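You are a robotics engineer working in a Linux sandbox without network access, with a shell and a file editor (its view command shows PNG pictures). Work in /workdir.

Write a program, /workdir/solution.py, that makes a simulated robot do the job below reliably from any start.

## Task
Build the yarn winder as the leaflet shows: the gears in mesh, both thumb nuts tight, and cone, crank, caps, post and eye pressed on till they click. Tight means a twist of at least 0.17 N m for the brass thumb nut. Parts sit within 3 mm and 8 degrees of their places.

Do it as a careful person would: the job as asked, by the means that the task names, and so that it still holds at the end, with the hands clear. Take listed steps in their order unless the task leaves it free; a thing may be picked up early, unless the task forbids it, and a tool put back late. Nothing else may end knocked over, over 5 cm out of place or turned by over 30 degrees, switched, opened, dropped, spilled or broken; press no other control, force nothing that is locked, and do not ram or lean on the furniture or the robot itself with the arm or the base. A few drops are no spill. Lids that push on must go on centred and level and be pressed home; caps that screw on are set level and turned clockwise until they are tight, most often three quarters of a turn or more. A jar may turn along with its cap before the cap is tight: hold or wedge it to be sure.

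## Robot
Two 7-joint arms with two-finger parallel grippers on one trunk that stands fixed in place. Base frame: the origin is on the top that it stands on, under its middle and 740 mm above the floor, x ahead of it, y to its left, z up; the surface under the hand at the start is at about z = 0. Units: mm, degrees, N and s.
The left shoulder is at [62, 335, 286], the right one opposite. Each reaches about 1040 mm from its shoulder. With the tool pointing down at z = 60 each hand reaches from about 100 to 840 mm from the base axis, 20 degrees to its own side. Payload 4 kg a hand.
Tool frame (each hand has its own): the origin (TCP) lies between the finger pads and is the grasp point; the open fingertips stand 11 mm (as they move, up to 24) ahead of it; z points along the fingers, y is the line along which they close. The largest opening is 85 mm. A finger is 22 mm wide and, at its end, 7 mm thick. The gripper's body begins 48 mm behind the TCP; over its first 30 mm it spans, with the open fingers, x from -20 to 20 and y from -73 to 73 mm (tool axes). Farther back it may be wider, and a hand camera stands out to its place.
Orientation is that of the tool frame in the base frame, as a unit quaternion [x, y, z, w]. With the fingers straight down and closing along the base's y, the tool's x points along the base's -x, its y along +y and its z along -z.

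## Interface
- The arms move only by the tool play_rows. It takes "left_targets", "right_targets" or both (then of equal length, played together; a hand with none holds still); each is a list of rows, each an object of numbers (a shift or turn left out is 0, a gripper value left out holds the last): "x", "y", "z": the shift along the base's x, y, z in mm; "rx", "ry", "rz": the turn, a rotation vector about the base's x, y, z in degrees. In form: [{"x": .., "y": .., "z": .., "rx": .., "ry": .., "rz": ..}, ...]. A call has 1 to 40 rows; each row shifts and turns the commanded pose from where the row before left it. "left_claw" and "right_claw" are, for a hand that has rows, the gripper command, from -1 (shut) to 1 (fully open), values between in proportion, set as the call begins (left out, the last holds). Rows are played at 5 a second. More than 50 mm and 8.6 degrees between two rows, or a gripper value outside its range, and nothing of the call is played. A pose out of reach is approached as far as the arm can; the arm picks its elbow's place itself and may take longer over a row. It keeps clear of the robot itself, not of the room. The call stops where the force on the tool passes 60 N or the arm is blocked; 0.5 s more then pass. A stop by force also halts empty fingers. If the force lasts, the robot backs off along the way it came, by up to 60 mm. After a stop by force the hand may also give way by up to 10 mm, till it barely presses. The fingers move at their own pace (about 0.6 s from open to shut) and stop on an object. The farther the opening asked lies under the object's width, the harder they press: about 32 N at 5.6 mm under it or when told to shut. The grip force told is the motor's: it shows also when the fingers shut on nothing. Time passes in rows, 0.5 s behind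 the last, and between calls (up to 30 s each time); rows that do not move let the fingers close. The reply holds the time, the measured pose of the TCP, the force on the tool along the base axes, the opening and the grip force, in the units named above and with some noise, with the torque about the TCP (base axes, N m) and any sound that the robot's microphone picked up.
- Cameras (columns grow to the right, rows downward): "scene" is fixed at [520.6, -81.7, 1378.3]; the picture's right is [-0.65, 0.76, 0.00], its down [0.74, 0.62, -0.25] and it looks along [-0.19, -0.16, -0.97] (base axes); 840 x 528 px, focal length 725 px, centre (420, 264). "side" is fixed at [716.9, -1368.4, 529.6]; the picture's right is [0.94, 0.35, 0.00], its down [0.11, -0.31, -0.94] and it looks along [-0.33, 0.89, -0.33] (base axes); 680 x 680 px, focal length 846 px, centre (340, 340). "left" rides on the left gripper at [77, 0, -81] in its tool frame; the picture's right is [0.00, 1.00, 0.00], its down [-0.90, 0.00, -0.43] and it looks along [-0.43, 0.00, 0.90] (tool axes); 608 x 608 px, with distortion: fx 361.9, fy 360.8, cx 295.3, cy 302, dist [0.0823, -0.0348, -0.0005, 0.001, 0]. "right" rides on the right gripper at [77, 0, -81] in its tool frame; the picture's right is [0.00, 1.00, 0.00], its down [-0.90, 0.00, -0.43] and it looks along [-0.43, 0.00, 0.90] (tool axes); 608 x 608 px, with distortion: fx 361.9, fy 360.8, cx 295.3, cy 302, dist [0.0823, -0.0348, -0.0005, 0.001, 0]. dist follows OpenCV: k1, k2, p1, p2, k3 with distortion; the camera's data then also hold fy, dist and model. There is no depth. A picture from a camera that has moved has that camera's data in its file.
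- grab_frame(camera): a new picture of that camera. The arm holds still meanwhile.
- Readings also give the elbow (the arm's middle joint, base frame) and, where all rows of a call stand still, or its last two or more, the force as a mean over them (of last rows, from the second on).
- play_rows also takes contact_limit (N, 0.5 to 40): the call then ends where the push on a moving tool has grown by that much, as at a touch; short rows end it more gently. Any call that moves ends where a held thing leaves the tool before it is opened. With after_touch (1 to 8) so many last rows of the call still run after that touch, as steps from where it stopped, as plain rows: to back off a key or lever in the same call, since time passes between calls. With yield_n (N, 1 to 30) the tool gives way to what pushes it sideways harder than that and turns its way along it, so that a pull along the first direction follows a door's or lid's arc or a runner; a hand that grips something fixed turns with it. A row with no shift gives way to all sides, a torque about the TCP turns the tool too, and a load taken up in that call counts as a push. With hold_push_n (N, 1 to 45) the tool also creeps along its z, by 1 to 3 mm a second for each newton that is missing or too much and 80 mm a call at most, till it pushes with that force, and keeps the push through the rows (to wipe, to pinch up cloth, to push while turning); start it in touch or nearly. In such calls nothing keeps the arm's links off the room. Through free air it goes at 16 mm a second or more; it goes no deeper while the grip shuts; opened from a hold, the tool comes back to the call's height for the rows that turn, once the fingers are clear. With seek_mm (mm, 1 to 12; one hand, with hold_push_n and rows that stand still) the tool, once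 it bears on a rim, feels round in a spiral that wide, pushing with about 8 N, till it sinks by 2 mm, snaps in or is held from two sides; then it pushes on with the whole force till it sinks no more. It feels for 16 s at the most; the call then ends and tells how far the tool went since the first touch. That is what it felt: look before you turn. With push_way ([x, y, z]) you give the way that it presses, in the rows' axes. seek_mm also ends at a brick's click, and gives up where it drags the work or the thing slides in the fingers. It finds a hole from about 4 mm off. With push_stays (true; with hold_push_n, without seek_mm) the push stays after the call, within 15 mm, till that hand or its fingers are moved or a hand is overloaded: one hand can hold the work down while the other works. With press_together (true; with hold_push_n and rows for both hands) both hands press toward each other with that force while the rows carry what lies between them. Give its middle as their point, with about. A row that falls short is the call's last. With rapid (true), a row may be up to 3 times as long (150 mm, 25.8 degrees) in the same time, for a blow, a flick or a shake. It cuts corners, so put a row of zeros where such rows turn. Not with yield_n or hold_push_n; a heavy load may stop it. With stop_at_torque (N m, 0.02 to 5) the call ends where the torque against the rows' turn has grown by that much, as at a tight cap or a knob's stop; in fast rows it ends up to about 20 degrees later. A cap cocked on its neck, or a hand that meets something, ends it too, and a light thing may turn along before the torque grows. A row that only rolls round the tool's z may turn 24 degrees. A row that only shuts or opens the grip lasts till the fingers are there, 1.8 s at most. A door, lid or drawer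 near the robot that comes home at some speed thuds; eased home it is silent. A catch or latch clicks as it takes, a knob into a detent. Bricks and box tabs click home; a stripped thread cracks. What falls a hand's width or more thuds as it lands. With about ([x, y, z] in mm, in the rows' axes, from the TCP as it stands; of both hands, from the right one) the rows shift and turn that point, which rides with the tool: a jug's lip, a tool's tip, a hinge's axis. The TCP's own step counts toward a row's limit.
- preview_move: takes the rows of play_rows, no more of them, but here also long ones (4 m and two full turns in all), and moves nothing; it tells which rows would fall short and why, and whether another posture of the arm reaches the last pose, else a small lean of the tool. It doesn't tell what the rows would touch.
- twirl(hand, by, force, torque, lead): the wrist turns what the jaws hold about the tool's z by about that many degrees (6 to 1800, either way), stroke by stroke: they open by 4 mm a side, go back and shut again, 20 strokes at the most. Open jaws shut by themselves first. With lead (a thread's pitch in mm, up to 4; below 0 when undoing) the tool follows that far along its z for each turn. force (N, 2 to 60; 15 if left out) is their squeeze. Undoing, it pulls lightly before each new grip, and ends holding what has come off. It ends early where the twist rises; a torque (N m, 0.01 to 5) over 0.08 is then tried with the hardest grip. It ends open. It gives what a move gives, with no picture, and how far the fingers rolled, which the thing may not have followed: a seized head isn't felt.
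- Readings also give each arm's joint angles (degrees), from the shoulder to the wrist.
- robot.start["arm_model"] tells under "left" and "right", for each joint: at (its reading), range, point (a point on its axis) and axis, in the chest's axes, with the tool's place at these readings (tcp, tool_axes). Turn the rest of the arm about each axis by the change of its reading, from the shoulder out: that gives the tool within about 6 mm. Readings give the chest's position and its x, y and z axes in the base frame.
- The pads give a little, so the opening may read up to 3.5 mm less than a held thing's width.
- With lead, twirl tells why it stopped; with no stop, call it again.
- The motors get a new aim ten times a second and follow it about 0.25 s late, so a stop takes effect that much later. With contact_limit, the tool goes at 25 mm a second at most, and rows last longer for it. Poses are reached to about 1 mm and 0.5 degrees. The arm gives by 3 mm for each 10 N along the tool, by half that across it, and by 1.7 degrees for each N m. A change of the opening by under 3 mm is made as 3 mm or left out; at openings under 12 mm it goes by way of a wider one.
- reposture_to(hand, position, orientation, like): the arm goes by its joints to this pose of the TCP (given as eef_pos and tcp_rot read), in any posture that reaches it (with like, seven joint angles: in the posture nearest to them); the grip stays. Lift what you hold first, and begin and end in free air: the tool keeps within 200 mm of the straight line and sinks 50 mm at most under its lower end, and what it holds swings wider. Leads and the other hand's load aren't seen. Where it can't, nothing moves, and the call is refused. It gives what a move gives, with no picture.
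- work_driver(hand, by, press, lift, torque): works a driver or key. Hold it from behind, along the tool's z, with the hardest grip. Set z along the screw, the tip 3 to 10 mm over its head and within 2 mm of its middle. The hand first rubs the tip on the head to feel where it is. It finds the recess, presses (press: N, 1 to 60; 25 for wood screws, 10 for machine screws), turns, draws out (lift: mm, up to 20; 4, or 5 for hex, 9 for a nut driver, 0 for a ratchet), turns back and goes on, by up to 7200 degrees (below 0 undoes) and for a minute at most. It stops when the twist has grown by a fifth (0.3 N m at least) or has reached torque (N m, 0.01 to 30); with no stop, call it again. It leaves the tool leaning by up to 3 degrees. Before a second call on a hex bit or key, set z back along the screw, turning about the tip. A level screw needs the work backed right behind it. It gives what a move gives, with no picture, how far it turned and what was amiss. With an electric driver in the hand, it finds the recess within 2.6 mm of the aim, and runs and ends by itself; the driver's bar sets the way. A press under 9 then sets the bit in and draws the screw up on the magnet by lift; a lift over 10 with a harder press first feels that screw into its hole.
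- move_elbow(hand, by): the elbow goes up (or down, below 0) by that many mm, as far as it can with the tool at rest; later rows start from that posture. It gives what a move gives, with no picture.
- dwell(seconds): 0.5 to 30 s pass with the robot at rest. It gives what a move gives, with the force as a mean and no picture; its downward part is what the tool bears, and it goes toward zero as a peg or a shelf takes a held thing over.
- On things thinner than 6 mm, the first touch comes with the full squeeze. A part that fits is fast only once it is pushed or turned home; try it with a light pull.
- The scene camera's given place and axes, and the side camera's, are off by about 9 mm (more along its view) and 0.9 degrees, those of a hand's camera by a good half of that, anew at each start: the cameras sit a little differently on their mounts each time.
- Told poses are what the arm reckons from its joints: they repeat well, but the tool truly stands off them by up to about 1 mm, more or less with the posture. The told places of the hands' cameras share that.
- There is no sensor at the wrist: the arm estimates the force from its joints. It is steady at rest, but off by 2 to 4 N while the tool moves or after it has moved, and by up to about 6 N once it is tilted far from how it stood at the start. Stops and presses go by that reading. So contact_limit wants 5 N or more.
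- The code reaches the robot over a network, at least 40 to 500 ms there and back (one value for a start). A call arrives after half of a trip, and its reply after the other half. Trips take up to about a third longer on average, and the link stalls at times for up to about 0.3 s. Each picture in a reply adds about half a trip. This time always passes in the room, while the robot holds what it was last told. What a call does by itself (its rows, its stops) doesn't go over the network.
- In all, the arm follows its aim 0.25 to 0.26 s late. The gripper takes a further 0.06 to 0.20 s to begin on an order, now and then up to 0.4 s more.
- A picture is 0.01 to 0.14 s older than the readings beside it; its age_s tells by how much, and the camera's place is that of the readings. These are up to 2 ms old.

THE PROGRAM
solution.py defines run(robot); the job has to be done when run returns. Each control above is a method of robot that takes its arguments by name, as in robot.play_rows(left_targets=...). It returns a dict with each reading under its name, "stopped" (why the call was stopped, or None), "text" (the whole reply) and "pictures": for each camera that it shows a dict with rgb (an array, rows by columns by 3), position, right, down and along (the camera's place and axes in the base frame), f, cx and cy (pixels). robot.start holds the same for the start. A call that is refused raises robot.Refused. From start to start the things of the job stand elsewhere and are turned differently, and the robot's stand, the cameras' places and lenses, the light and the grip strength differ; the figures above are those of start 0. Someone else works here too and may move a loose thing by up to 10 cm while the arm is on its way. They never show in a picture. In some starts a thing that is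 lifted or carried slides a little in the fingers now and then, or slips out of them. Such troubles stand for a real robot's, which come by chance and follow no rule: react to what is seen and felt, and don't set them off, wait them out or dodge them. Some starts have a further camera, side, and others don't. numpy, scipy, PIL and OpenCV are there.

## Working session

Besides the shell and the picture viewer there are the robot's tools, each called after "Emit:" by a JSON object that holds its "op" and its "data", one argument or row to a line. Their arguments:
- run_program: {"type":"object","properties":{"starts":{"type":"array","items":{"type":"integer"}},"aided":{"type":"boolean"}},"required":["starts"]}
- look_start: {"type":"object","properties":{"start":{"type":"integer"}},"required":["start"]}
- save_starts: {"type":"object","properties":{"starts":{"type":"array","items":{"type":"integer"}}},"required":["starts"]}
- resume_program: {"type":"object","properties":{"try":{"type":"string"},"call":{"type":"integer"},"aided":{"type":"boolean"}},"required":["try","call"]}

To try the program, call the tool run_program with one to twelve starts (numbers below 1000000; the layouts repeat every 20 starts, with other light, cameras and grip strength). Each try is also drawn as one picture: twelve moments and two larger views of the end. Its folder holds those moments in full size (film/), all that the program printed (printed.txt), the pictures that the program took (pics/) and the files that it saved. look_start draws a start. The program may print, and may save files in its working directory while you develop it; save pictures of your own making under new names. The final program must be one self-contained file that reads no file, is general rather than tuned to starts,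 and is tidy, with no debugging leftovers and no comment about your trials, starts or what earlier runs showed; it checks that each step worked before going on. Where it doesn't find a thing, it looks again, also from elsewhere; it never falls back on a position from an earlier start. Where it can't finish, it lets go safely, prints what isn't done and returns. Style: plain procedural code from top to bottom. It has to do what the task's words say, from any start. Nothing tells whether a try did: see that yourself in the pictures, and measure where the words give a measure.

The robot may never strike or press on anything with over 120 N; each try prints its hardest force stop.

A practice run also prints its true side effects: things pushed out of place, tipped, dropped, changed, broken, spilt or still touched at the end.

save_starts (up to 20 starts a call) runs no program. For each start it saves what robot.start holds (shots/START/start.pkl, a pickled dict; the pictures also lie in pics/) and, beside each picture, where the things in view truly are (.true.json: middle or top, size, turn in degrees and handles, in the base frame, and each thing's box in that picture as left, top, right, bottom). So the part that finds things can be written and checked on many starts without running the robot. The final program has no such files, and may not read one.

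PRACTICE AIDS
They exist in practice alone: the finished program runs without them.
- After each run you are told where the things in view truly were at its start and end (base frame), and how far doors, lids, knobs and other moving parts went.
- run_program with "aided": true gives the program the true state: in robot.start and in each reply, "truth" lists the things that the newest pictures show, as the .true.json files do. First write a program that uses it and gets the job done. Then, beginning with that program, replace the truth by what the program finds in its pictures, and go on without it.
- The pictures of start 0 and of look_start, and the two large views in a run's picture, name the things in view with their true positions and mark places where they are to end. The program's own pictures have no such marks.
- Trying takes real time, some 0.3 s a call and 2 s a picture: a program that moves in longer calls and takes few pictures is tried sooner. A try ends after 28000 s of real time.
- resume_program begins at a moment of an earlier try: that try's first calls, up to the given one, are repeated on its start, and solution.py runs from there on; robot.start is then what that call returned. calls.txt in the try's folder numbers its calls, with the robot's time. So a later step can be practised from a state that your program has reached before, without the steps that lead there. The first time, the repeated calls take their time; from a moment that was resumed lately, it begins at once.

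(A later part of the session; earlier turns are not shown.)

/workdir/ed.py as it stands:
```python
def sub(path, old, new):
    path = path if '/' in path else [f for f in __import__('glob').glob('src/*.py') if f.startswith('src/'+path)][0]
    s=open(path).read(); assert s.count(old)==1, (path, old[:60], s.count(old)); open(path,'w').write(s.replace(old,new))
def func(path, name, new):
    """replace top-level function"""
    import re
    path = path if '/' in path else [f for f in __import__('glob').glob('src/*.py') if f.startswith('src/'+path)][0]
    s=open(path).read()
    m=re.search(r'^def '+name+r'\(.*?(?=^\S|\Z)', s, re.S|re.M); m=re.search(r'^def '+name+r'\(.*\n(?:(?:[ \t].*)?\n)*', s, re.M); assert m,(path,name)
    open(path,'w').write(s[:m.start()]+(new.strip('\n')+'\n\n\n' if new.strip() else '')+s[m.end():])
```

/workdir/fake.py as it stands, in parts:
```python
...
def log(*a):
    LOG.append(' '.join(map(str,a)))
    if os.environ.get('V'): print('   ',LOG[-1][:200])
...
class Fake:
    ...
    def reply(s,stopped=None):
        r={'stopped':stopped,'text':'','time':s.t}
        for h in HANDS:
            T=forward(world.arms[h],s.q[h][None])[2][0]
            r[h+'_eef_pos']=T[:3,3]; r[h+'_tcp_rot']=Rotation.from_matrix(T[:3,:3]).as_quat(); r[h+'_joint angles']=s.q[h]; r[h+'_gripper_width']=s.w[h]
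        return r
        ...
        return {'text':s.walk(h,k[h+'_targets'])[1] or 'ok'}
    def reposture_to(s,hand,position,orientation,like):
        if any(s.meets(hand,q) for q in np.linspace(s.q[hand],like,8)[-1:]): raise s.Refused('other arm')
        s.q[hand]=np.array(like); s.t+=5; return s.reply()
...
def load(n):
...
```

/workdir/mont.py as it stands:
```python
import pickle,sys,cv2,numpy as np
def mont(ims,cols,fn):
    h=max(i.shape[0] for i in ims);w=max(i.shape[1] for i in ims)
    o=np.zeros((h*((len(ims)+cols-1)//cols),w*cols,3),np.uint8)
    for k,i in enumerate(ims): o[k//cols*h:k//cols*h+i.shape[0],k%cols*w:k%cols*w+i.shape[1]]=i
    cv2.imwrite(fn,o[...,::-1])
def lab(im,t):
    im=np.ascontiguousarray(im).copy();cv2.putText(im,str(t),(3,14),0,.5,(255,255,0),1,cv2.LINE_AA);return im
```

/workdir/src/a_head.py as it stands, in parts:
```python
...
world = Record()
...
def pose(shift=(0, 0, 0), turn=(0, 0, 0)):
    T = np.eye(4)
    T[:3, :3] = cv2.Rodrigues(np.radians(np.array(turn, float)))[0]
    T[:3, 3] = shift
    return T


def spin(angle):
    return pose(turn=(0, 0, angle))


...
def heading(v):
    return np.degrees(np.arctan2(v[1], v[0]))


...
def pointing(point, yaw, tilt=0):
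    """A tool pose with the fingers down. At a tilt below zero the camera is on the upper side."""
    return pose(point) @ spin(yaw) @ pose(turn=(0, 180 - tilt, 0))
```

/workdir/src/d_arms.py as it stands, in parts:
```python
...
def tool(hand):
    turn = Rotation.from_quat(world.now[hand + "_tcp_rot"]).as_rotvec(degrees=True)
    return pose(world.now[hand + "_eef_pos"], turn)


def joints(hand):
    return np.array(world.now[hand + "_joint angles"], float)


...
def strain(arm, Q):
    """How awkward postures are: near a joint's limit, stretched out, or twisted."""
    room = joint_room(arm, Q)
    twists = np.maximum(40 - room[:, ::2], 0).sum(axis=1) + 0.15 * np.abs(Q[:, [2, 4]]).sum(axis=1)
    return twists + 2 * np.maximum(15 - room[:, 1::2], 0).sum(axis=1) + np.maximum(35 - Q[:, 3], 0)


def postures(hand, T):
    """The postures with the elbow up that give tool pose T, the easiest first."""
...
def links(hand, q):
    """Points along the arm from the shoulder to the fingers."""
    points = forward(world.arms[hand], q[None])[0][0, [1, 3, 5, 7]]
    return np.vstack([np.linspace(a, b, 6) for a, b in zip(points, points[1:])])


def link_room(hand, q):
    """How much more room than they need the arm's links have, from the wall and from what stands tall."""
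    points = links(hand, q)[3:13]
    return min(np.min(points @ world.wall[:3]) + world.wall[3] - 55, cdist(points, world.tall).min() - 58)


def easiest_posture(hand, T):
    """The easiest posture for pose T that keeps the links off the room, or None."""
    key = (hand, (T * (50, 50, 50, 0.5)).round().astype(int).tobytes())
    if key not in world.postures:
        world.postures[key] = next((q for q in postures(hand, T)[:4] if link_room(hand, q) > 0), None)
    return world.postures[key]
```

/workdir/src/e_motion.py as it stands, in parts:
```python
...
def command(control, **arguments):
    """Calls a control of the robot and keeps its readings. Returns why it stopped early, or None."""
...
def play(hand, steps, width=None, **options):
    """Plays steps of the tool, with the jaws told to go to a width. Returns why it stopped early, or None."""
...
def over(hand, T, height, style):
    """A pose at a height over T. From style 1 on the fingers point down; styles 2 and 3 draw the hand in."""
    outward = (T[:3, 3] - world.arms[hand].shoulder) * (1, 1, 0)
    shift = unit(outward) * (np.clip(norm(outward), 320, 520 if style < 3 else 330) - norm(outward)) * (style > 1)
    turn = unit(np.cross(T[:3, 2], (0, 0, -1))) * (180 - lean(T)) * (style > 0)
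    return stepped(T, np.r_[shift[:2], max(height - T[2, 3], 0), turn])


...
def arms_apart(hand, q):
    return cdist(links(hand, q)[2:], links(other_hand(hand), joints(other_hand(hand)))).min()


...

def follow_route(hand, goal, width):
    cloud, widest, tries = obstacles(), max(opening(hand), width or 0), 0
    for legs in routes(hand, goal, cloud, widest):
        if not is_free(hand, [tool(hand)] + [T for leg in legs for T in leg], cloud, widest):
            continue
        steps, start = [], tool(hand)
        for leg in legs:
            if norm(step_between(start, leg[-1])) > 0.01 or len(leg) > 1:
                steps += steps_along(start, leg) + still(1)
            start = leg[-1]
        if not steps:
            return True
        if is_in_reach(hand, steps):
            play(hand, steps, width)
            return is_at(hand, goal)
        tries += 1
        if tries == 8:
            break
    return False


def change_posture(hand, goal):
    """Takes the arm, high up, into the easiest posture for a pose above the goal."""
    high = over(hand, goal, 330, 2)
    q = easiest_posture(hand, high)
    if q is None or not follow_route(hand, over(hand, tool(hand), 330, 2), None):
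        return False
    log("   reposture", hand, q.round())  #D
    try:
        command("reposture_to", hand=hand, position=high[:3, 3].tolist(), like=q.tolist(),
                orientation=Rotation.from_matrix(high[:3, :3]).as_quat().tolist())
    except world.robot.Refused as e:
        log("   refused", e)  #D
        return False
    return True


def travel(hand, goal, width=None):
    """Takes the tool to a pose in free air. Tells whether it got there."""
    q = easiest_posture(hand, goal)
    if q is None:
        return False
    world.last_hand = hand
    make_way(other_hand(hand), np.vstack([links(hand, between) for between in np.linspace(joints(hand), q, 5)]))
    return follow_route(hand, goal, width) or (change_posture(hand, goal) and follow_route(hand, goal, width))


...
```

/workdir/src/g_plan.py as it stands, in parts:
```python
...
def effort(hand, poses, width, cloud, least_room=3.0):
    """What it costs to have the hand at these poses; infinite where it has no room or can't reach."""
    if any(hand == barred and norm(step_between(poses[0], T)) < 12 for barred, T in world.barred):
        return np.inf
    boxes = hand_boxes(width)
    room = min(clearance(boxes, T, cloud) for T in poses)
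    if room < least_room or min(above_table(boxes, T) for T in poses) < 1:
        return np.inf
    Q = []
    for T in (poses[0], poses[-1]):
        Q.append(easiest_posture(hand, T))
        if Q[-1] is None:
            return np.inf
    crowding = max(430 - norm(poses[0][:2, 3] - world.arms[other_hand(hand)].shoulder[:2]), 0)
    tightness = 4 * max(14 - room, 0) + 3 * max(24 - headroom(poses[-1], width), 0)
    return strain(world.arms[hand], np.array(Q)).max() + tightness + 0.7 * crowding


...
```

Emit:
{"op": "run_program", "data": {
  "starts": [45,47,48,50]
}}

```text
start 45: the program ran to its end; ended at 1598 s after 740 calls; force stops 0; side effects: none; picture: runs/026_start45/film.png
truly, at the start (base frame, mm): brass bush middle [399.0, 106.0, 14.0], turned 11.0 degrees; brass bush middle [398.0, -86.0, 14.0], turned 47.0 degrees; brass bush middle [159.0, -417.0, 14.0], turned -72.0 degrees; blue pinion middle [232.0, -229.0, 33.0], turned 139.0 degrees; white double gear middle [111.0, -96.0, 19.0], turned 70.0 degrees; green drive gear middle [185.0, -331.0, 33.0], turned -102.0 degrees; black spacer middle [343.0, -499.0, 16.0], turned -105.0 degrees; black spacer middle [249.0, -386.0, 16.0], turned -108.0 degrees; grey bridge plate middle [430.0, -263.0, 16.0], turned -90.0 degrees; white crank grip middle [138.0, -476.0, 12.0], turned 19.0 degrees; blue platter middle [486.0, 104.0, 14.0], turned -48.0 degrees; brass thumb nut middle [92.0, -425.0, 7.0], turned 60.0 degrees; brass thumb nut middle [273.0, -555.0, 7.0], turned -168.0 degrees; purple crank middle [361.0, -433.0, 12.0], turned -75.0 degrees; black end cap middle [405.0, -692.0, 7.0], turned 47.0 degrees; white yarn cone middle [296.0, -89.0, 17.0], turned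 -130.0 degrees
truly, at the end (base frame, mm): brass bush middle [318.0, -261.0, 28.0], turned 85.0 degrees; brass bush middle [318.0, -222.0, 28.0], turned -30.0 degrees; brass bush middle [318.0, -303.0, 28.0], turned 96.0 degrees; blue pinion middle [318.0, -222.0, 50.0], turned 98.0 degrees; white double gear middle [318.0, -261.0, 36.0], turned 84.0 degrees; green drive gear middle [318.0, -304.0, 50.0], turned -85.0 degrees; black spacer middle [318.0, -191.0, 30.0], turned -111.0 degrees; black spacer middle [318.0, -346.0, 30.0], turned -120.0 degrees; grey bridge plate middle [318.0, -269.0, 50.0], turned -90.0 degrees; white crank grip middle [321.0, -338.0, 97.0], turned 83.0 degrees; blue platter middle [318.0, -222.0, 86.0], turned 98.0 degrees; brass thumb nut middle [318.0, -345.0, 61.0], turned 6.0 degrees; brass thumb nut middle [318.0, -191.0, 61.0], turned -76.0 degrees; purple crank middle [320.0, -319.0, 95.0], turned -85.0 degrees; black end cap middle [321.0, -338.0, 116.0], turned -29.0 degrees; white yarn cone middle [318.0, -222.0, 122.0], turned 100.0 degrees
first bush: the grip on the bush failed
first bush: a part is not where it was
first nut: the nut slipped out of the fingers
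second nut: the nut slipped out of the fingers
The yarn winder is built.

start 47: the program ran to its end; ended at 1405 s after 612 calls; force stops 0; side effects: none; picture: runs/026_start47/film.png
truly, at the start (base frame, mm): brass bush middle [281.0, -16.0, 14.0], turned 50.0 degrees; brass bush middle [480.0, -138.0, 14.0], turned 58.0 degrees; brass bush middle [678.0, -396.0, 14.0], turned -105.0 degrees; blue pinion middle [420.0, 46.0, 33.0], turned -155.0 degrees; white double gear middle [89.0, -184.0, 19.0], turned 109.0 degrees; green drive gear middle [622.0, -464.0, 33.0], turned 89.0 degrees; black spacer middle [369.0, -456.0, 16.0], turned -71.0 degrees; black spacer middle [753.0, -502.0, 16.0], turned 108.0 degrees; grey bridge plate middle [563.0, -237.0, 16.0], turned -40.0 degrees; white crank grip middle [662.0, -559.0, 12.0], turned -49.0 degrees; blue platter middle [271.0, -368.0, 14.0], turned 92.0 degrees; brass thumb nut middle [858.0, -479.0, 7.0], turned 108.0 degrees; brass thumb nut middle [569.0, -612.0, 7.0], turned -12.0 degrees; purple crank middle [460.0, -469.0, 12.0], turned -178.0 degrees; black end cap middle [404.0, -368.0, 7.0], turned 137.0 degrees; white yarn cone middle [312.0, -214.0, 17.0], turned 3.0 degrees
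truly, at the end (base frame, mm): brass bush middle [509.0, -339.0, 28.0], turned -130.0 degrees; brass bush middle [480.0, -309.0, 28.0], turned -106.0 degrees; brass bush middle [453.0, -281.0, 28.0], turned -109.0 degrees; blue pinion middle [453.0, -281.0, 50.0], turned -54.0 degrees; white double gear middle [480.0, -309.0, 36.0], turned -43.0 degrees; green drive gear middle [510.0, -340.0, 50.0], turned 135.0 degrees; black spacer middle [432.0, -258.0, 30.0], turned 3.0 degrees; black spacer middle [539.0, -369.0, 30.0], turned -73.0 degrees; grey bridge plate middle [485.0, -314.0, 50.0], turned -46.0 degrees; white crank grip middle [535.0, -365.0, 96.0], turned -154.0 degrees; blue platter middle [453.0, -281.0, 86.0], turned 36.0 degrees; brass thumb nut middle [538.0, -370.0, 61.0], turned 149.0 degrees; brass thumb nut middle [431.0, -259.0, 61.0], turned -92.0 degrees; purple crank middle [521.0, -351.0, 94.0], turned -45.0 degrees; black end cap middle [535.0, -365.0, 115.0], turned 166.0 degrees; white yarn cone middle [453.0, -281.0, 122.0], turned 91.0 degrees
first bush: the grip on the bush failed
first bush: a part is not where it was
The yarn winder is built.

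start 48: the program ran to its end; ended at 1549 s after 625 calls; force stops 1, the hardest at 60 N; side effects: none; picture: runs/026_start48/film.png
truly, at the start (base frame, mm): brass bush middle [274.0, 82.0, 14.0], turned -164.0 degrees; brass bush middle [55.0, -109.0, 14.0], turned 104.0 degrees; brass bush middle [129.0, 2.0, 14.0], turned 139.0 degrees; blue pinion middle [384.0, -240.0, 33.0], turned -36.0 degrees; white double gear middle [40.0, 184.0, 19.0], turned -127.0 degrees; green drive gear middle [305.0, -358.0, 33.0], turned -7.0 degrees; black spacer middle [497.0, -139.0, 16.0], turned -134.0 degrees; black spacer middle [79.0, -47.0, 16.0], turned 163.0 degrees; grey bridge plate middle [349.0, -23.0, 16.0], turned -45.0 degrees; white crank grip middle [424.0, -137.0, 12.0], turned 87.0 degrees; blue platter middle [214.0, -209.0, 14.0], turned -51.0 degrees; brass thumb nut middle [487.0, -204.0, 7.0], turned -175.0 degrees; brass thumb nut middle [410.0, -380.0, 7.0], turned 74.0 degrees; purple crank middle [525.0, -419.0, 12.0], turned 158.0 degrees; black end cap middle [268.0, -234.0, 7.0], turned 54.0 degrees; white yarn cone middle [-61.0, -109.0, 17.0], turned 134.0 degrees
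truly, at the end (base frame, mm): brass bush middle [241.0, -71.0, 28.0], turned 139.0 degrees; brass bush middle [298.0, -128.0, 28.0], turned -151.0 degrees; brass bush middle [268.0, -98.0, 28.0], turned -101.0 degrees; blue pinion middle [241.0, -71.0, 50.0], turned 135.0 degrees; white double gear middle [269.0, -98.0, 36.0], turned -44.0 degrees; green drive gear middle [299.0, -128.0, 50.0], turned 136.0 degrees; black spacer middle [219.0, -49.0, 30.0], turned 106.0 degrees; black spacer middle [328.0, -157.0, 30.0], turned 149.0 degrees; grey bridge plate middle [274.0, -103.0, 50.0], turned -45.0 degrees; white crank grip middle [324.0, -153.0, 96.0], turned -48.0 degrees; blue platter middle [241.0, -71.0, 86.0], turned 135.0 degrees; brass thumb nut middle [219.0, -49.0, 61.0], turned -121.0 degrees; brass thumb nut middle [328.0, -157.0, 61.0], turned -23.0 degrees; purple crank middle [310.0, -140.0, 94.0], turned -44.0 degrees; black end cap middle [325.0, -153.0, 115.0], turned 54.0 degrees; white yarn cone middle [241.0, -71.0, 122.0], turned 55.0 degrees
pinion: a part is not where it was
The yarn winder is built.

start 50: the program ran to its end; ended at 1267 s after 587 calls; force stops 0; side effects: none; picture: runs/026_start50/film.png
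truly, at the start (base frame, mm): brass bush middle [192.0, 194.0, 14.0], turned 54.0 degrees; brass bush middle [179.0, 390.0, 14.0], turned -9.0 degrees; brass bush middle [86.0, 167.0, 14.0], turned -118.0 degrees; blue pinion middle [408.0, 538.0, 33.0], turned 12.0 degrees; white double gear middle [220.0, 470.0, 19.0], turned -91.0 degrees; green drive gear middle [252.0, -59.0, 33.0], turned 31.0 degrees; black spacer middle [104.0, -1.0, 16.0], turned -148.0 degrees; black spacer middle [254.0, 389.0, 16.0], turned 74.0 degrees; grey bridge plate middle [380.0, 187.0, 16.0], turned -90.0 degrees; white crank grip middle [415.0, 348.0, 12.0], turned -93.0 degrees; blue platter middle [331.0, 536.0, 14.0], turned 166.0 degrees; brass thumb nut middle [288.0, -149.0, 7.0], turned 21.0 degrees; brass thumb nut middle [488.0, -157.0, 7.0], turned -81.0 degrees; purple crank middle [202.0, -137.0, 12.0], turned 162.0 degrees; black end cap middle [338.0, 62.0, 7.0], turned -41.0 degrees; white yarn cone middle [69.0, 504.0, 17.0], turned 118.0 degrees
truly, at the end (base frame, mm): brass bush middle [270.0, 226.0, 28.0], turned -38.0 degrees; brass bush middle [269.0, 145.0, 28.0], turned -159.0 degrees; brass bush middle [270.0, 187.0, 28.0], turned 121.0 degrees; blue pinion middle [269.0, 226.0, 50.0], turned -93.0 degrees; white double gear middle [269.0, 187.0, 36.0], turned -89.0 degrees; green drive gear middle [269.0, 145.0, 50.0], turned -90.0 degrees; black spacer middle [269.0, 104.0, 30.0], turned -135.0 degrees; black spacer middle [270.0, 257.0, 30.0], turned -18.0 degrees; grey bridge plate middle [269.0, 180.0, 50.0], turned -90.0 degrees; white crank grip middle [269.0, 109.0, 96.0], turned 11.0 degrees; blue platter middle [270.0, 226.0, 86.0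], turned 86.0 degrees; brass thumb nut middle [269.0, 103.0, 61.0], turned -178.0 degrees; brass thumb nut middle [270.0, 257.0, 61.0], turned -114.0 degrees; purple crank middle [269.0, 128.0, 94.0], turned -90.0 degrees; black end cap middle [269.0, 109.0, 115.0], turned -147.0 degrees; white yarn cone middle [270.0, 226.0, 122.0], turned 74.0 degrees
The yarn winder is built.
```

```bash
cd /workdir; python3 sm.py 026 150; grep -h LINKS runs/026*/log.txt | cut -c1-100 | head -20
```

```text
== 026_start45 [1598s c642 p98] END real 2691 cpu 352 | first nut: the nut slipped out of the fingers / second nut: the nut slipped out of the fingers / The yarn winder is built.
  setup: 5 search views
  first bush p15: SETBACK the grip on the bush failed
  first bush p16: look bush [-3.2 -2.6 -0. 0. 0. 0. ] fit 0.00 share 1.01 score 0.07
  first bush p16: SETBACK a part is not where it was
  first bush: 1 search views
  third bush p23: detour bush right 30 (159,-417,-0) yaw 0 lean 0 to (410,-29,-0) yaw 60 lean 0
  drive gear p34: detour drive gear right 30 (185,-331,-0) yaw 78 lean 0 to (410,-4,-0) yaw 100 lean 0
  first spacer p41: in hand spacer [ 0.1 0.1 0.1 -0. -0. -0. ] 0.28 USED [-1.7 0.2 2.6 0. 1.4 0.1] 0.40
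  second spacer p42: detour spacer right 15 (248,-386,-0) yaw 0 lean 0 to (410,-54,-0) yaw 60 lean 0
  first nut p51: stopped: play_rows stopped in row 5 (right hand): the held thing left the tool
  first nut p51: SOUND heard: thud | stopped in row 5 (right hand): the held thing left the tool
  first nut p51: SETBACK the nut slipped out of the fingers
  first nut: 2 search views
  first nut p55: in hand nut [-0. 0.2 0. -0. 0. -0. ] 0.27 USED [-2.1 0.2 4.1 -0. -0.8 -0.2] 0.52
  first nut p56: check nut [ 0. 0. -4.3 0. 0. 0. ] 0.66 []
  first nut p57: check nut [ 0. 0. -4.5 0. 0. 0. ] 0.60 []
  second nut p57: detour nut right 30 (92,-424,-0) yaw 0 lean 0 to (410,-29,-0) yaw 120 lean 0
  second nut p60: stopped: play_rows stopped in row 19 (right hand): the held thing left the tool
  second nut p60: SOUND heard: thud | stopped in row 19 (right hand): the held thing left the tool
  second nut p60: SETBACK the nut slipped out of the fingers
  second nut: 1 search views
  cone p67: detour cone left -75 (321,-58,20) yaw -130 lean 95 to (260,-54,-0) yaw 20 lean 0
  green cap p74: in hand green cap [-0.2 -0.2 0.1 -0. -0. 0.1] 0.40 USED [-1.4 -0.3 1.6 0. 0.1 -0.5] 0.60
  crank p76: detour crank right 75 (379,-414,13) yaw -75 lean 90 to (310,-29,-0) yaw -20 lean 0
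  grip p82: detour grip right 30 (138,-475,-0) yaw 0 lean 0 to (410,-79,-0) yaw 120 lean 0
  end cap p90: check end cap [0. 0. 3.1 0. 0. 0. ] 0.18 []
  eye p93: detour eye right 75 (462,-409,7) yaw -34 lean 90 to (410,-79,-0) yaw 100 lean 0
== 026_start47 [1405s c516 p96] END real 2229 cpu 349 | first bush: the grip on the bush failed / first bush: a part is not where it was / The yarn winder is built.
  setup: 14 search views
  first bush p21: SETBACK the grip on the bush failed
  first bush p22: look bush [-2.1 17.4 -0. 0. 0. 0. ] fit 0.00 share 1.01 score 0.10
  first bush p22: SETBACK a part is not where it was
  first bush: 1 search views
  double gear p35: detour double gear right 30 (90,-184,-0) yaw -71 lean 0 to (276,-12,-0) yaw -140 lean 0
  drive gear p41: look drive gear [-0.1 0.3 -0. 0. 0. 80.2] fit 0.78 share 1.01 score 0.32
  second nut p58: detour nut right -30 (858,-478,-0) yaw 0 lean 0 to (276,-12,-0) yaw -160 lean 0
  second nut p60: in hand nut [-1.4 -0.4 -0. 0. 0. -0.4] 0.41 USED [-3.5 -0.3 2.3 0.3 -2.3 -1.7] 0.62
  platter p63: detour platter right 15 (270,-368,-0) yaw 0 lean 0 to (276,-12,-0) yaw 20 lean 0
  cone p68: detour cone right -60 (274,-216,21) yaw 2 lean 95 to (276,-12,-0) yaw 100 lean 0
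  crank p76: detour crank right 60 (475,-491,13) yaw -178 lean 90 to (259,-30,-0) yaw -140 lean 0
  crank p81: check crank [0. 0. 3. 0. 0. 0.2] 0.62 []
  end cap p88: check end cap [0. 0. 7.2 0. 0. 0. ] 0.26 []
  eye p91: detour eye right -45 (352,-524,8) yaw 146 lean 90 to (417,-119,-0) yaw 120 lean 0
== 026_start48 [1549s c536 p89] END real 2362 cpu 395 | pinion: a part is not where it was / The yarn winder is built.
  setup p4: stopped: play_rows stopped in row 25 (left hand): the arm was blocked (upper arm on something outside)
  setup p4: stopped: play_rows stopped in row 2 (left hand): the arm was blocked (upper arm on something outside)
  setup p11: reposture left [ -60. -25. -80. 99. -25. 86. -137.]
  setup p13: stopped: play_rows stopped in row 25 (left hand): the arm was blocked (upper arm on something outside)
  setup p16: reposture left [-36. -27. 77. 102. 26. 85. 139.]
  setup p16: stopped: reposture_to stopped (left hand): the force on the tool passed its limit at 60 N (the readings are from after the stop)
  setup: 13 search views
  third bush p25: reposture left [92. 18. 3. 81. -1. 81. 60.]
  pinion p29: look pinion [-15.5 1.1 0. 0. 0. 74.4] fit 0.00 share 1.01 score 0.12
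  pinion p29: SETBACK a part is not where it was
  pinion: 1 search views
  double gear p36: check double gear [ 0. 0. 1.9 0. 0. -0.1] 0.44 []
  second spacer p42: detour spacer right -30 (78,-47,-0) yaw 0 lean 0 to (151,40,-0) yaw 0 lean 0
  cone p59: detour cone right 90 (-34,-135,20) yaw 133 lean 95 to (523,-223,19) yaw -66 lean 95
  cone p59: stopped: play_rows stopped in row 18 (left hand): the arm was blocked (upper arm on something outside)
  cone p61: detour cone right 45 (523,-223,19) yaw -66 lean 95 to (523,-223,-0) yaw -40 lean 0
  crank p69: detour crank right -45 (530,-445,13) yaw 157 lean 90 to (168,93,-0) yaw -100 lean 0
  end cap p79: look end cap [ 0.1 1.2 -0. 0. 0. 0. ] fit 0.47 share 1.01 score 0.31
  end cap p80: in hand end cap [ 0.2 0.1 0. 0. 0. -0. ] 0.29 loose 0.30
  end cap p81: check end cap [0. 0. 1.6 0. 0. 0. ] 0.15 []
  eye p84: detour eye right 60 (453,-310,7) yaw -45 lean 90 to (434,-170,-0) yaw -20 lean 0
== 026_start50 [1267s c507 p80] END real 2030 cpu 313 | The yarn winder is built.
  setup: 3 search views
  third bush p15: detour bush left 30 (178,390,-0) yaw 0 lean 0 to (359,-78,-0) yaw 20 lean 0
  third bush p19: in hand bush [-1.6 0.1 -0.1 0. -0. -0. ] 0.25 USED [-3. 1. -0.7 -0. -1.4 -0.2] 0.47
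  double gear p23: detour double gear left 15 (219,471,-0) yaw -91 lean 0 to (359,-78,-0) yaw -120 lean 0
  first spacer p31: detour spacer left 15 (252,390,-0) yaw 0 lean 0 to (259,-3,-0) yaw -20 lean 0
  first spacer p35: in hand spacer [ 0.2 -0.4 0.1 0. -0. -0. ] 0.32 USED [-1.7 -0.1 2.8 0. 1.7 -0. ] 0.46
  second spacer p36: detour spacer right 15 (103,0,-0) yaw 0 lean 0 to (259,-3,-0) yaw 0 lean 0
  second spacer p40: in hand spacer [ 0.8 -0.3 0. 0. -0. 0. ] 0.26 USED [-2. -0.8 3.9 -0. 1.4 -0.4] 0.47
  cone p53: detour cone left -45 (85,471,20) yaw 118 lean 95 to (259,-28,-0) yaw 40 lean 0
  cone p55: in hand cone [-2.1 1.3 0.2 0. -0. 0.7] 0.66 USED [-2. 2.1 0.9 0. 0.4 -0.2] 0.82
  green cap p60: in hand green cap [-2.6 0.9 -0. 0. 0. -0. ] 0.32 USED [-4.2 1.3 2.1 0. 0. 0.1] 0.68
  crank p61: detour crank right -45 (209,-162,13) yaw 162 lean 90 to (234,-28,-0) yaw -120 lean 0
  grip p68: in hand grip [-2.4 0.8 -0. -0. -0. -0. ] 0.45 USED [-3.2 0.9 0.9 -0. -0.3 -0. ] 0.56
  end cap p72: check end cap [0. 0. 3.6 0. 0. 0. ] 0.09 []
  post p73: look post [-1.1 0.9 -0. 0. 0. -1.3] fit 0.76 share 1.01 score 0.31
  eye p75: detour eye left 75 (346,6,7) yaw -164 lean 90 to (359,21,-0) yaw -100 lean 0
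[77s c15 p4] LINKS left -4 [ 82.7 -28.3 -63.   82.4 -25.5 106.9  40.6]
[80s c17 p4] LINKS left -3 [ 85.1 -26.6 -61.   81.8 -25.1 107.2  42.1]
```

```bash
cd /workdir && grep -n -A32 "STEP first nut 0" runs/026_start45/log.txt | cut -c1-190; ls runs/026_start45 | grep -E "o05[0-9]|o06[0-3]" | tr '\n' ' '; cat mo.py | head -20
```

```text
144:[611s c198 p50] STEP first nut 0 call 248
145-[618s c200 p51] look nut [-1.  -1.1 -0.2  0.   0.   0. ] fit 0.89 share 1.01 score 0.65
146-[623s c203 p51] grip nut right tilt 0 [ 0.2  0.7 -0.4  0.1  0.1  0.1] F [-0.46, 0.35, 0.76] M [-0.06, 0.12, -0.04] w 24.8 g 39.9
147-[626s c206 p51]    stopped: play_rows stopped in row 5 (right hand): the held thing left the tool; the commanded pose is now the measured one
148-[626s c206 p51]    SOUND heard: thud | stopped in row 5 (right hand): the held thing left the tool; the commanded pose is now the measured one
149-[626s c206 p51] SETBACK the nut slipped out of the fingers
150-[630s c208 p52] search 0 ['nut'] [ 270. -554.    6.] []
151-[636s c210 p53] search 1 ['nut'] [ 295. -554.    6.] [('nut', 0.38), ('nut', 0.37), ('nut', 0.19)]
152-[636s c210 p53] found nut (187.8,-560.9,-0.1) yaw 0.0 lean 0.0 rank 0.56 weight 1.7
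153-[636s c210 p53] STEP first nut 1 call 263
154-[644s c212 p54] look nut [-0.  -1.5 -0.   0.   0.   0. ] fit 0.88 share 1.01 score 0.38
155-[648s c215 p54] grip nut right tilt 0 [-0.  -0.1  0.1  0.6 -0.2  0.4] F [0.93, 0.52, 1.37] M [-0.04, 0.39, -0.11] w 24.8 g 39.9
156-[658s c218 p55] in hand nut [-0.   0.2  0.  -0.   0.  -0. ] 0.27 USED [-2.1  0.2  4.1 -0.  -0.8 -0.2] 0.52
157-[658s c218 p55] winder [-1.  -0.4  0.   0.   0.  -0. ] 0.55
158-[660s c219 p55] hover [-0.1  0.5 14.3 -0.1  0.3 -0. ] F [-0.3, 0.8, 0.7] M [-0.02, 0.07, 0.0] w 24.8 g 39.9
159-[662s c220 p55] lower [ 0.8  0.1 -1.7  0.  -0.1 -0.1] F [0.3, -0.3, 0.3] M [0.12, 0.28, 0.07] w 24.8 g 39.9
160-[664s c221 p55] stroke 0 [  1.1  -0.2  -3.   -0.3   0.1 -72.2] F [-0.5, -1.9, -0.2] M [0.35, 0.07, 0.05] w 24.8 g 39.4
161-[677s c227 p55] stroke 3 [ -1.9   0.    0.6  -0.4  -0.2 -15.5] F [-0.8, 0.1, 1.7] M [-0.22, 0.0, 0.05] w 24.4 g 40.0
162-[709s c241 p55] stroke 10 [  0.1  -0.5  -0.5   0.3   0.1 -72. ] F [-0.1, -1.7, 1.1] M [0.17, 0.2, -0.03] w 24.4 g 39.9
163-[757s c261 p55] stroke 20 [  0.4  -0.1   3.3   0.4  -0.1 -72. ] F [-3.2, -1.6, 10.2] M [-0.27, -0.3, -0.02] w 13.7 g 40.1
164-[759s c263 p56] winder [-0.5  1.   0.   0.   0.   0.4] 0.55
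165-[759s c263 p56] check nut [ 0.   0.  -4.3  0.   0.   0. ] 0.66 []
166-[764s c265 p56] grip nut right tilt 0 [-0.3  1.1  1.7 -0.4 -0.   0.5] F [-0.93, -0.67, 5.94] M [0.0, -0.03, 0.18] w 24.8 g 39.7
167-[766s c266 p56] stroke 0 [  1.1   0.5  -5.4   0.2  -0.1 -72.5] F [0.3, -0.4, 7.8] M [0.0, -0.07, 0.02] w 24.8 g 39.7
168-[814s c286 p56] stroke 10 [  0.5   0.3   0.    0.4   0.1 -71.7] F [-0.5, -1.9, 0.8] M [0.25, 0.13, 0.02] w 24.8 g 39.4
169-[861s c306 p56] stroke 20 [  0.4   0.1   0.1   0.4  -0.1 -72.2] F [0.1, 0.0, -0.2] M [-0.06, 0.34, -0.06] w 24.8 g 40.0
170-[904s c324 p56] stroke 29 [ -0.2  -0.4   0.1  -0.3  -0.2 -71.9] F [-1.8, 0.2, 1.4] M [-0.03, -0.12, -0.02] w 24.8 g 39.7
171-[909s c326 p56] stroke 30 [ -0.    0.2  -0.5   0.1   0.3 -71.9] F [1.0, 0.7, 0.3] M [0.04, 0.17, 0.03] w 24.4 g 39.8
172-[913s c328 p56] stroke 31 [  0.4  -0.    0.2   0.5  -0.3 -72.2] F [-0.9, -1.0, 1.5] M [0.23, 0.24, 0.06] w 24.8 g 39.2
173-[918s c330 p56] stroke 32 [ -0.2   0.4  -0.1  -0.4  -0.1 -72. ] F [-0.7, -0.3, -0.3] M [-0.09, -0.16, -0.12] w 24.8 g 39.8
174-[923s c332 p56] stroke 33 [ -0.2  -0.4   0.1  -0.3   0.  -72.2] F [-0.4, 0.2, 0.9] M [0.08, 0.23, -0.01] w 24.8 g 39.8
175-[927s c334 p56] stroke 34 [  0.3  -0.1  -0.2   0.1   0.3 -72. ] F [0.2, -0.8, 1.8] M [-0.11, -0.03, 0.15] w 24.8 g 39.7
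176-[932s c336 p56] stroke 35 [ -0.    0.3  -0.1   0.1  -0.2 -71.7] F [-0.6, 0.1, 0.1] M [0.03, -0.2, -0.05] w 24.4 g 39.8
o050_done_bridge.jpg o051_take_nut.jpg o054_take_nut.jpg o055_line_nut.jpg o056_done_nut.jpg o057_done_nut.jpg o058_take_nut.jpg o059_down_nut.jpg o060_take_nut.jpg o062_take_nut.jpg o063_line_nut.jpg # mo.py run pattern... -> v/a.png montage of overlays
import sys,glob,cv2,os
from mont import *
run=glob.glob(f'runs/{sys.argv[1]}*')[0];fs=[]
size=int(os.environ.get('S',480));cols=int(os.environ.get('C',4))
for p in sys.argv[2:]: fs+=sorted(glob.glob(f'{run}/*{p}*.jpg'))
mont([lab(cv2.resize(cv2.imread(f)[...,::-1],(size,size),interpolation=cv2.INTER_AREA),os.path.basename(f)[:-4]) for f in fs],min(cols,len(fs)),os.environ.get('O','v/a.png'));print(len(fs))
```

```bash
cd /workdir && head -42 runs/026_start48/log.txt | cut -c1-220
```

```text
[0s c0 p0] base spotted 0.98443705 (272.0,-80.0,0.0) yaw -45.0 lean 0.0
[7s c2 p1] calib view left (319.6,-10.9,134.2) yaw -120.0 lean 155.0 fill 0.97 [ -8. -12.   0.   0.   0.   0.]
[27s c7 p2] calib view left (280.5,-76.0,134.4) yaw 30.2 lean 160.1 fill 0.98 [-4.  0.  0.  0.  0.  0.]
[38s c9 p3] calib view left (329.2,-139.0,135.8) yaw 149.8 lean 155.3 fill 0.97 [4. 0. 0. 0. 0. 0.]
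[38s c9 p3] fit base left 3 [ 0.8 -1.3 -0.4  0.   0.   0.2] [ 0.9 -3.7  1.5 -0.3  0.1 -0.3] 0.69
[66s c13 p4] calib view right (271.0,-70.5,135.2) yaw 60.0 lean 160.3 fill 0.94 [-4.8  1.3  0.4  0.   0.  -0.2]
[77s c15 p4] LINKS left -4 [ 82.7 -28.3 -63.   82.4 -25.5 106.9  40.6]
[77s c15 p4]    stopped: play_rows stopped in row 25 (left hand): the arm was blocked (upper arm on something outside); the commanded pose is now the measured one
[80s c17 p4] LINKS left -3 [ 85.1 -26.6 -61.   81.8 -25.1 107.2  42.1]
[80s c17 p4]    stopped: play_rows stopped in row 2 (left hand): the arm was blocked (upper arm on something outside); the commanded pose is now the measured one
[85s c19 p5] calib view right (348.5,-100.0,134.9) yaw -180.0 lean 155.2 fill 0.92 [-0.8 -6.7  0.4  0.   0.   2.8]
[97s c21 p6] calib view right (228.9,-17.3,135.3) yaw -60.2 lean 154.9 fill 0.93 [ 3.2  1.3  0.4  0.   0.  -0.2]
[97s c21 p6] fit base right 3 [-0.8 -1.1  0.   0.   0.  -0. ] [ 3.5  2.4 -6.2  0.1  0.3  0.4] 0.77
[97s c21 p6] leaflet (4.0,161.0,0.0) yaw -0.0 lean 0.0 (4.4,160.2,0.0) yaw -0.1 lean 0.0 0.40
[97s c21 p6] found platter (214.5,-208.1,-0.2) yaw 0.0 lean 0.0 rank 0.67 weight 3.8
[97s c21 p6] found end cap (267.8,-234.0,-0.1) yaw 0.0 lean 0.0 rank 0.62 weight 6.3
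[97s c21 p6] found grip (424.5,-135.3,-0.1) yaw 0.0 lean 0.0 rank 0.61 weight 5.3
[97s c21 p6] found nut (486.4,-202.3,-0.0) yaw 0.0 lean 0.0 rank 0.59 weight 1.1
[97s c21 p6] found spacer (78.3,-47.5,-0.1) yaw 0.0 lean 0.0 rank 0.58 weight 0.9
[97s c21 p6] found bush (128.4,2.5,-0.1) yaw 0.0 lean 0.0 rank 0.54 weight 3.7
[97s c21 p6] found bush (273.8,82.8,-0.1) yaw 0.0 lean 0.0 rank 0.49 weight 3.0
[97s c21 p6] found bush (53.9,-108.9,-0.1) yaw 0.0 lean 0.0 rank 0.49 weight 2.0
[97s c21 p6] found pinion (383.9,-237.2,1.3) yaw -35.7 lean 0.0 rank 0.47 weight 2.4
[97s c21 p6] found bridge (348.7,-21.7,11.4) yaw -44.8 lean 0.0 rank 0.33 weight 5.3
[139s c25 p7] search 0 ['nut', 'drive gear', 'green cap', 'eye', 'crank', 'spacer', 'double gear', 'cone', 'post'] [-89.  47.   6.] [('nut', 0.34), ('green cap', 0.31), ('cone', 0.26)]
[139s c25 p7] found cone (-34.1,-135.4,20.3) yaw 133.5 lean 95.7 rank 0.37 weight 0.6
[139s c25 p7] found post (128.4,193.7,0.1) yaw -39.6 lean 0.0 rank 0.24 weight 0.2
[160s c27 p8] search 1 ['nut', 'drive gear', 'green cap', 'eye', 'crank', 'spacer', 'double gear'] [ 601. -251.    6.] [('green cap', 0.38), ('green cap', 0.37), ('nut', 0.34)]
[160s c27 p8] found nut (409.6,-379.5,-0.3) yaw 0.0 lean 0.0 rank 0.52 weight 0.7
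[160s c27 p8] found crank (530.6,-445.5,13.2) yaw 157.9 lean 90.0 rank 0.50 weight 0.6
[160s c27 p8] found eye (453.2,-310.0,7.9) yaw -45.7 lean 90.0 rank 0.42 weight 0.7
[170s c29 p9] search 2 ['drive gear', 'green cap', 'spacer', 'double gear'] [193. 119.   6.] [('green cap', 0.38), ('green cap', 0.37), ('double gear', 0.27)]
[170s c29 p9] found green cap (196.4,114.5,-0.4) yaw 0.0 lean 0.0 rank 0.53 weight 2.7
[170s c29 p9] found double gear (41.3,182.8,0.1) yaw 53.6 lean 0.0 rank 0.39 weight 1.2
[196s c31 p10] search 3 ['drive gear', 'spacer'] [ 337. -553.    6.] [('spacer', 0.24), ('spacer', 0.12)]
[204s c33 p11] search 4 ['drive gear', 'spacer'] [ 495. -146.    6.] [('spacer', 0.24), ('spacer', 0.12)]
[218s c37 p11]    reposture left [ -60.  -25.  -80.   99.  -25.   86. -137.]
[233s c40 p12] search 5 ['drive gear', 'spacer'] [ 87. 366.   6.] [('spacer', 0.15), ('spacer', 0.1), ('spacer', 0.09)]
[242s c42 p13] search 6 ['drive gear', 'spacer'] [636. -39.   6.] [('spacer', 0.15), ('spacer', 0.1), ('spacer', 0.09)]
[260s c44 p13]    stopped: play_rows stopped in row 25 (left hand): the arm was blocked (upper arm on something outside); the commanded pose is now the measured one
[269s c48 p14] search 7 ['drive gear', 'spacer'] [  54. -342.    6.] [('spacer', 0.29), ('spacer', 0.19)]
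[279s c50 p15] search 8 ['drive gear', 'spacer'] [ 495. -146.    6.] [('spacer', 0.29), ('spacer', 0.19)]
```

```bash
cd /workdir && S=420 C=4 python3 mo.py 026_start45 o051 o054 o055 o056 o057 o062 o063 o064; sed -n '176,200p' runs/026_start45/log.txt | cut -c1-170
```

```text
8
[932s c336 p56] stroke 35 [ -0.    0.3  -0.1   0.1  -0.2 -71.7] F [-0.6, 0.1, 0.1] M [0.03, -0.2, -0.05] w 24.4 g 39.8
[936s c338 p56] stroke 36 [ -0.1  -0.1   0.2   0.2   0.  -72. ] F [0.3, -1.2, 1.0] M [0.19, 0.16, -0.02] w 24.8 g 39.8
[942s c340 p56] stroke 37 [ -0.2  -0.1   0.   -0.2  -0.  -60.2] F [-1.4, 0.3, -0.8] M [0.01, -0.05, -0.05] w 24.8 g 40.1
[946s c342 p56] stroke 38 [ -0.2  -0.2   0.2  -0.1   0.  -71.7] F [0.0, -1.0, 1.4] M [-0.18, 0.05, -0.07] w 24.8 g 39.9
[951s c344 p56] stroke 39 [  0.1  -0.1   0.2   0.3   0.2 -72.2] F [-1.6, -0.4, 2.1] M [0.1, 0.12, -0.04] w 24.8 g 39.5
[955s c346 p56] stroke 40 [ -0.2   0.9  -0.5  -0.2  -0.4 -14.8] F [0.3, -0.6, 0.1] M [-0.08, 0.25, -0.13] w 24.8 g 39.7
[959s c348 p56] stroke 41 [ -0.    0.3  -0.2  -0.3   0.  -72.2] F [0.2, 0.1, 1.9] M [-0.11, 0.12, 0.01] w 24.8 g 40.1
[964s c350 p56] stroke 42 [  0.1  -0.5   0.5   0.3  -0.2 -71.7] F [-0.9, -0.5, 2.6] M [0.17, 0.16, -0.21] w 24.8 g 39.4
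[969s c352 p56] stroke 43 [  0.1   0.3  -0.2  -0.4   0.1 -67.3] F [-0.3, 0.4, 1.7] M [0.0, 0.26, 0.05] w 24.8 g 39.6
[974s c354 p56] stroke 44 [  0.6  -0.    0.1  -0.2   0.6 -41. ] F [0.1, 0.0, 0.8] M [0.01, 0.17, 0.2] w 24.8 g 39.4
[976s c356 p57] winder [-0.4  0.1  0.   0.   0.  -0.1] 0.51
[976s c356 p57] check nut [ 0.   0.  -4.5  0.   0.   0. ] 0.60 []
[976s c356 p57] STEP second nut 0 call 413
[976s c356 p57] detour nut right 30 (92.5,-424.6,-0.1) yaw 0.0 lean 0.0 to (410.4,-29.0,-0.4) yaw 120.0 lean 0.0
[989s c358 p58] look nut [-0.4 -1.3  0.   0.   0.   0. ] fit 0.94 share 1.01 score 0.72
[994s c361 p58] grip nut right tilt 30 [ 0.7  0.2  0.7 -0.1  0.2 -0.1] F [0.45, -1.71, 2.08] M [0.06, 0.19, -0.09] w 24.8 g 39.4
[1003s c364 p59] in hand nut [-0.8  0.3 -0.1 -0.   0.  -0.4] 0.64 loose 0.59
[1006s c366 p59] set down nut [ 0.5  0.   0.7 -0.   0.2  0. ] F [-0.4, -0.9, 4.6] M [0.0, -0.19, -0.2] w 24.8 g 39.9
[1014s c370 p60] look nut [ 0.4  0.  -0.2  0.   0.   0. ] fit 0.90 share 1.01 score 0.74
[1019s c373 p60] grip nut right tilt 0 [ 0.1  0.   1.  -0.  -0.1  0.1] F [-0.6, -0.49, 1.23] M [0.17, 0.02, -0.13] w 24.8 g 39.7
[1025s c376 p60]    stopped: play_rows stopped in row 19 (right hand): the held thing left the tool; the commanded pose is now the measured one
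[1025s c376 p60]    SOUND heard: thud | stopped in row 19 (right hand): the held thing left the tool; the commanded pose is now the measured one
[1025s c376 p60] SETBACK the nut slipped out of the fingers
[1030s c378 p61] search 0 ['nut'] [ 395. -204.    6.] []
[1030s c378 p61] found nut (407.8,-184.2,-0.1) yaw 0.0 lean 0.0 rank 0.53 weight 1.0
```

View /workdir/v/a.png

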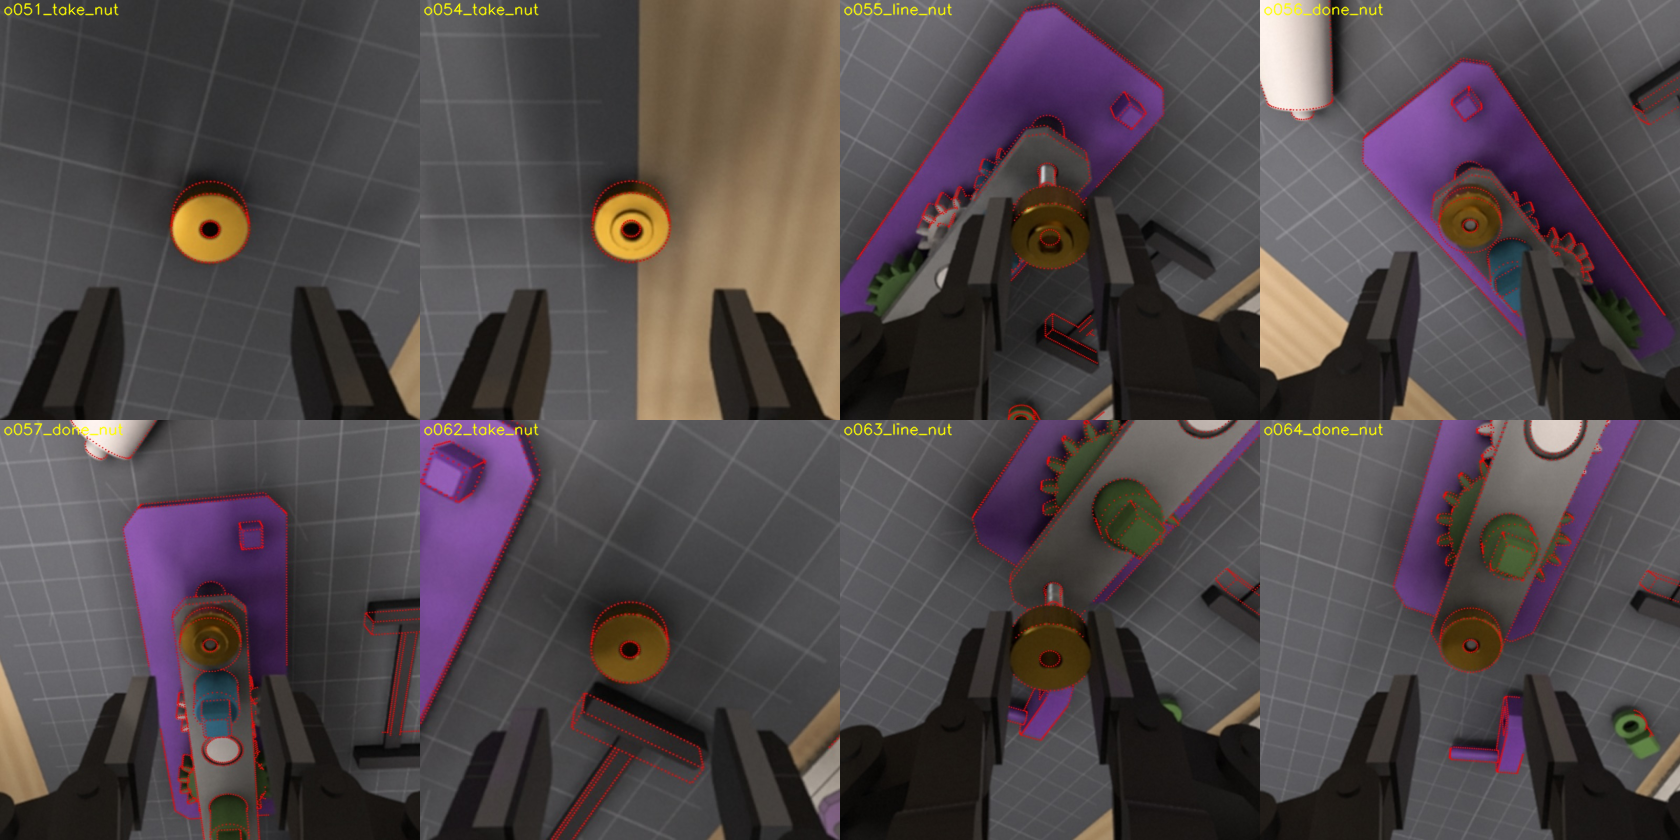

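```bash
cd /workdir
python3 - <<'EOF'
from ed import *
func('d_','link_room','''
def off_wall(points):
    return np.min(points @ world.wall[:3]) + world.wall[3]


def link_room(hand, q):
    """How much more room than they need the arm's links have, from the wall and from what stands tall."""
    points = links(hand, q)[3:13]
    return min(off_wall(points) - 70, cdist(points, world.tall).min() - 58)
''')
func('d_','easiest_posture','''
def easiest_posture(hand, T):
    """The easiest posture for pose T; None if there is none or it has no room."""
    key = (hand, (T * (50, 50, 50, 0.5)).round().astype(int).tobytes())
    if key not in world.postures:
        world.postures[key] = next((q for q in postures(hand, T)[:1] if link_room(hand, q) > 0), None)
    return world.postures[key]
''')
func('e_','change_posture','''
def change_posture(hand):
    """Takes the arm back into its easiest posture, high up and well off the wall."""
    foot, high = world.arms[hand].shoulder * (1, 1, 0), over(hand, tool(hand), 380, 1)
    for turn in (0, 20, -20, 40, -40, 60, -60, 80, -80):
        home = pose(foot) @ spin(heading(high[:3, 3] - foot) + turn) @ pointing((420, 0, 380), 180)
        q = easiest_posture(hand, home)
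        if q is None or off_wall(home[:3, 3]) < 320 or arms_apart(hand, q) < 200:
            continue
        if any(follow_route(hand, T, None) for T in (home, pose(home[:3, 3] - high[:3, 3]) @ high)):
            log("   reposture", hand, joints(hand).round(), q.round())  #D
            try:
                return not command("reposture_to", hand=hand, position=home[:3, 3].tolist(), like=q.tolist(),
                                   orientation=Rotation.from_matrix(home[:3, :3]).as_quat().tolist())
            except world.robot.Refused as e:
                log("   refused", e)  #D
                return False
    return False
''')
sub('e_','change_posture(hand, goal) and','change_posture(hand) and')
sub('e_','''def follow_route(hand, goal, width):''','''def play_route(hand, steps, width):
    """Plays a way through the air. An elbow that may stray to the wall is watched and brought up again."""
    count = 40 if off_wall(world.arms[hand].shoulder) > 480 else 3
    for i in range(0, len(steps), count):
        stopped = play(hand, steps[i:i + count], width)
        upright = postures(hand, tool(hand))[:1]
        if len(upright) and off_wall(links(hand, joints(hand))[5]) < min(140, off_wall(links(hand, upright[0])[5]) - 15):
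            before = joints(hand), off_wall(links(hand, joints(hand))[5])  #D
            command("move_elbow", hand=hand, by=100)
            log("   elbow", hand, before[0].round(), round(before[1]), "to", joints(hand).round(), round(off_wall(links(hand, joints(hand))[5])))  #D
        if stopped:
            return


def follow_route(hand, goal, width):''')
sub('e_','''            play(hand, steps, width)
            return is_at''','''            play_route(hand, steps, width)
            return is_at''')
sub('g_','''    tightness = 4 * max(14 - room, 0)''','''    crowding += max(260 - off_wall(world.arms[hand].shoulder), 0)
    tightness = 4 * max(14 - room, 0)''')
sub('fake.py' if 0 else './fake.py','''    def reposture_to(''','''    def move_elbow(s,hand,by):
        s.q[hand]=postures(hand,tool(hand))[np.argmin(np.abs(postures(hand,tool(hand))-s.q[hand]).sum(axis=1)+3*strain(world.arms[hand],postures(hand,tool(hand))))]; return s.reply()
    def reposture_to(''')
EOF
python3 - <<'EOF'
import pickle
d=pickle.load(open('/workdir/runs/025_start0/shots.pkl','rb'))
print(d[20]['truth'][0]); print([e['name'] for e in d[5]['truth']])
EOF
grep -n "def look_down" -A16 src/f_find.py | head -3
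```

```text
{'name': 'brass bush', 'centre': [341.0, -171.0, 28.0], 'size': [20.0, 20.0, 27.0], 'yaw': 159.0, 'tilt': 0, 'foot_top_z': [14.0, 41.0]}
['brass bush', 'brass bush', 'brass bush', 'blue pinion', 'white double gear', 'green drive gear', 'black spacer', 'black spacer', 'grey bridge plate', 'white crank grip', 'blue platter', 'brass thumb nut', 'brass thumb nut', 'purple crank', 'black end cap', 'white yarn cone']
52:def look_down(target, height, worth, hands=HANDS):
53-    """Takes a picture of a place on the table from the viewpoint that is worth most. None if there is no way."""
54-    cloud, options = obstacles(), []
```

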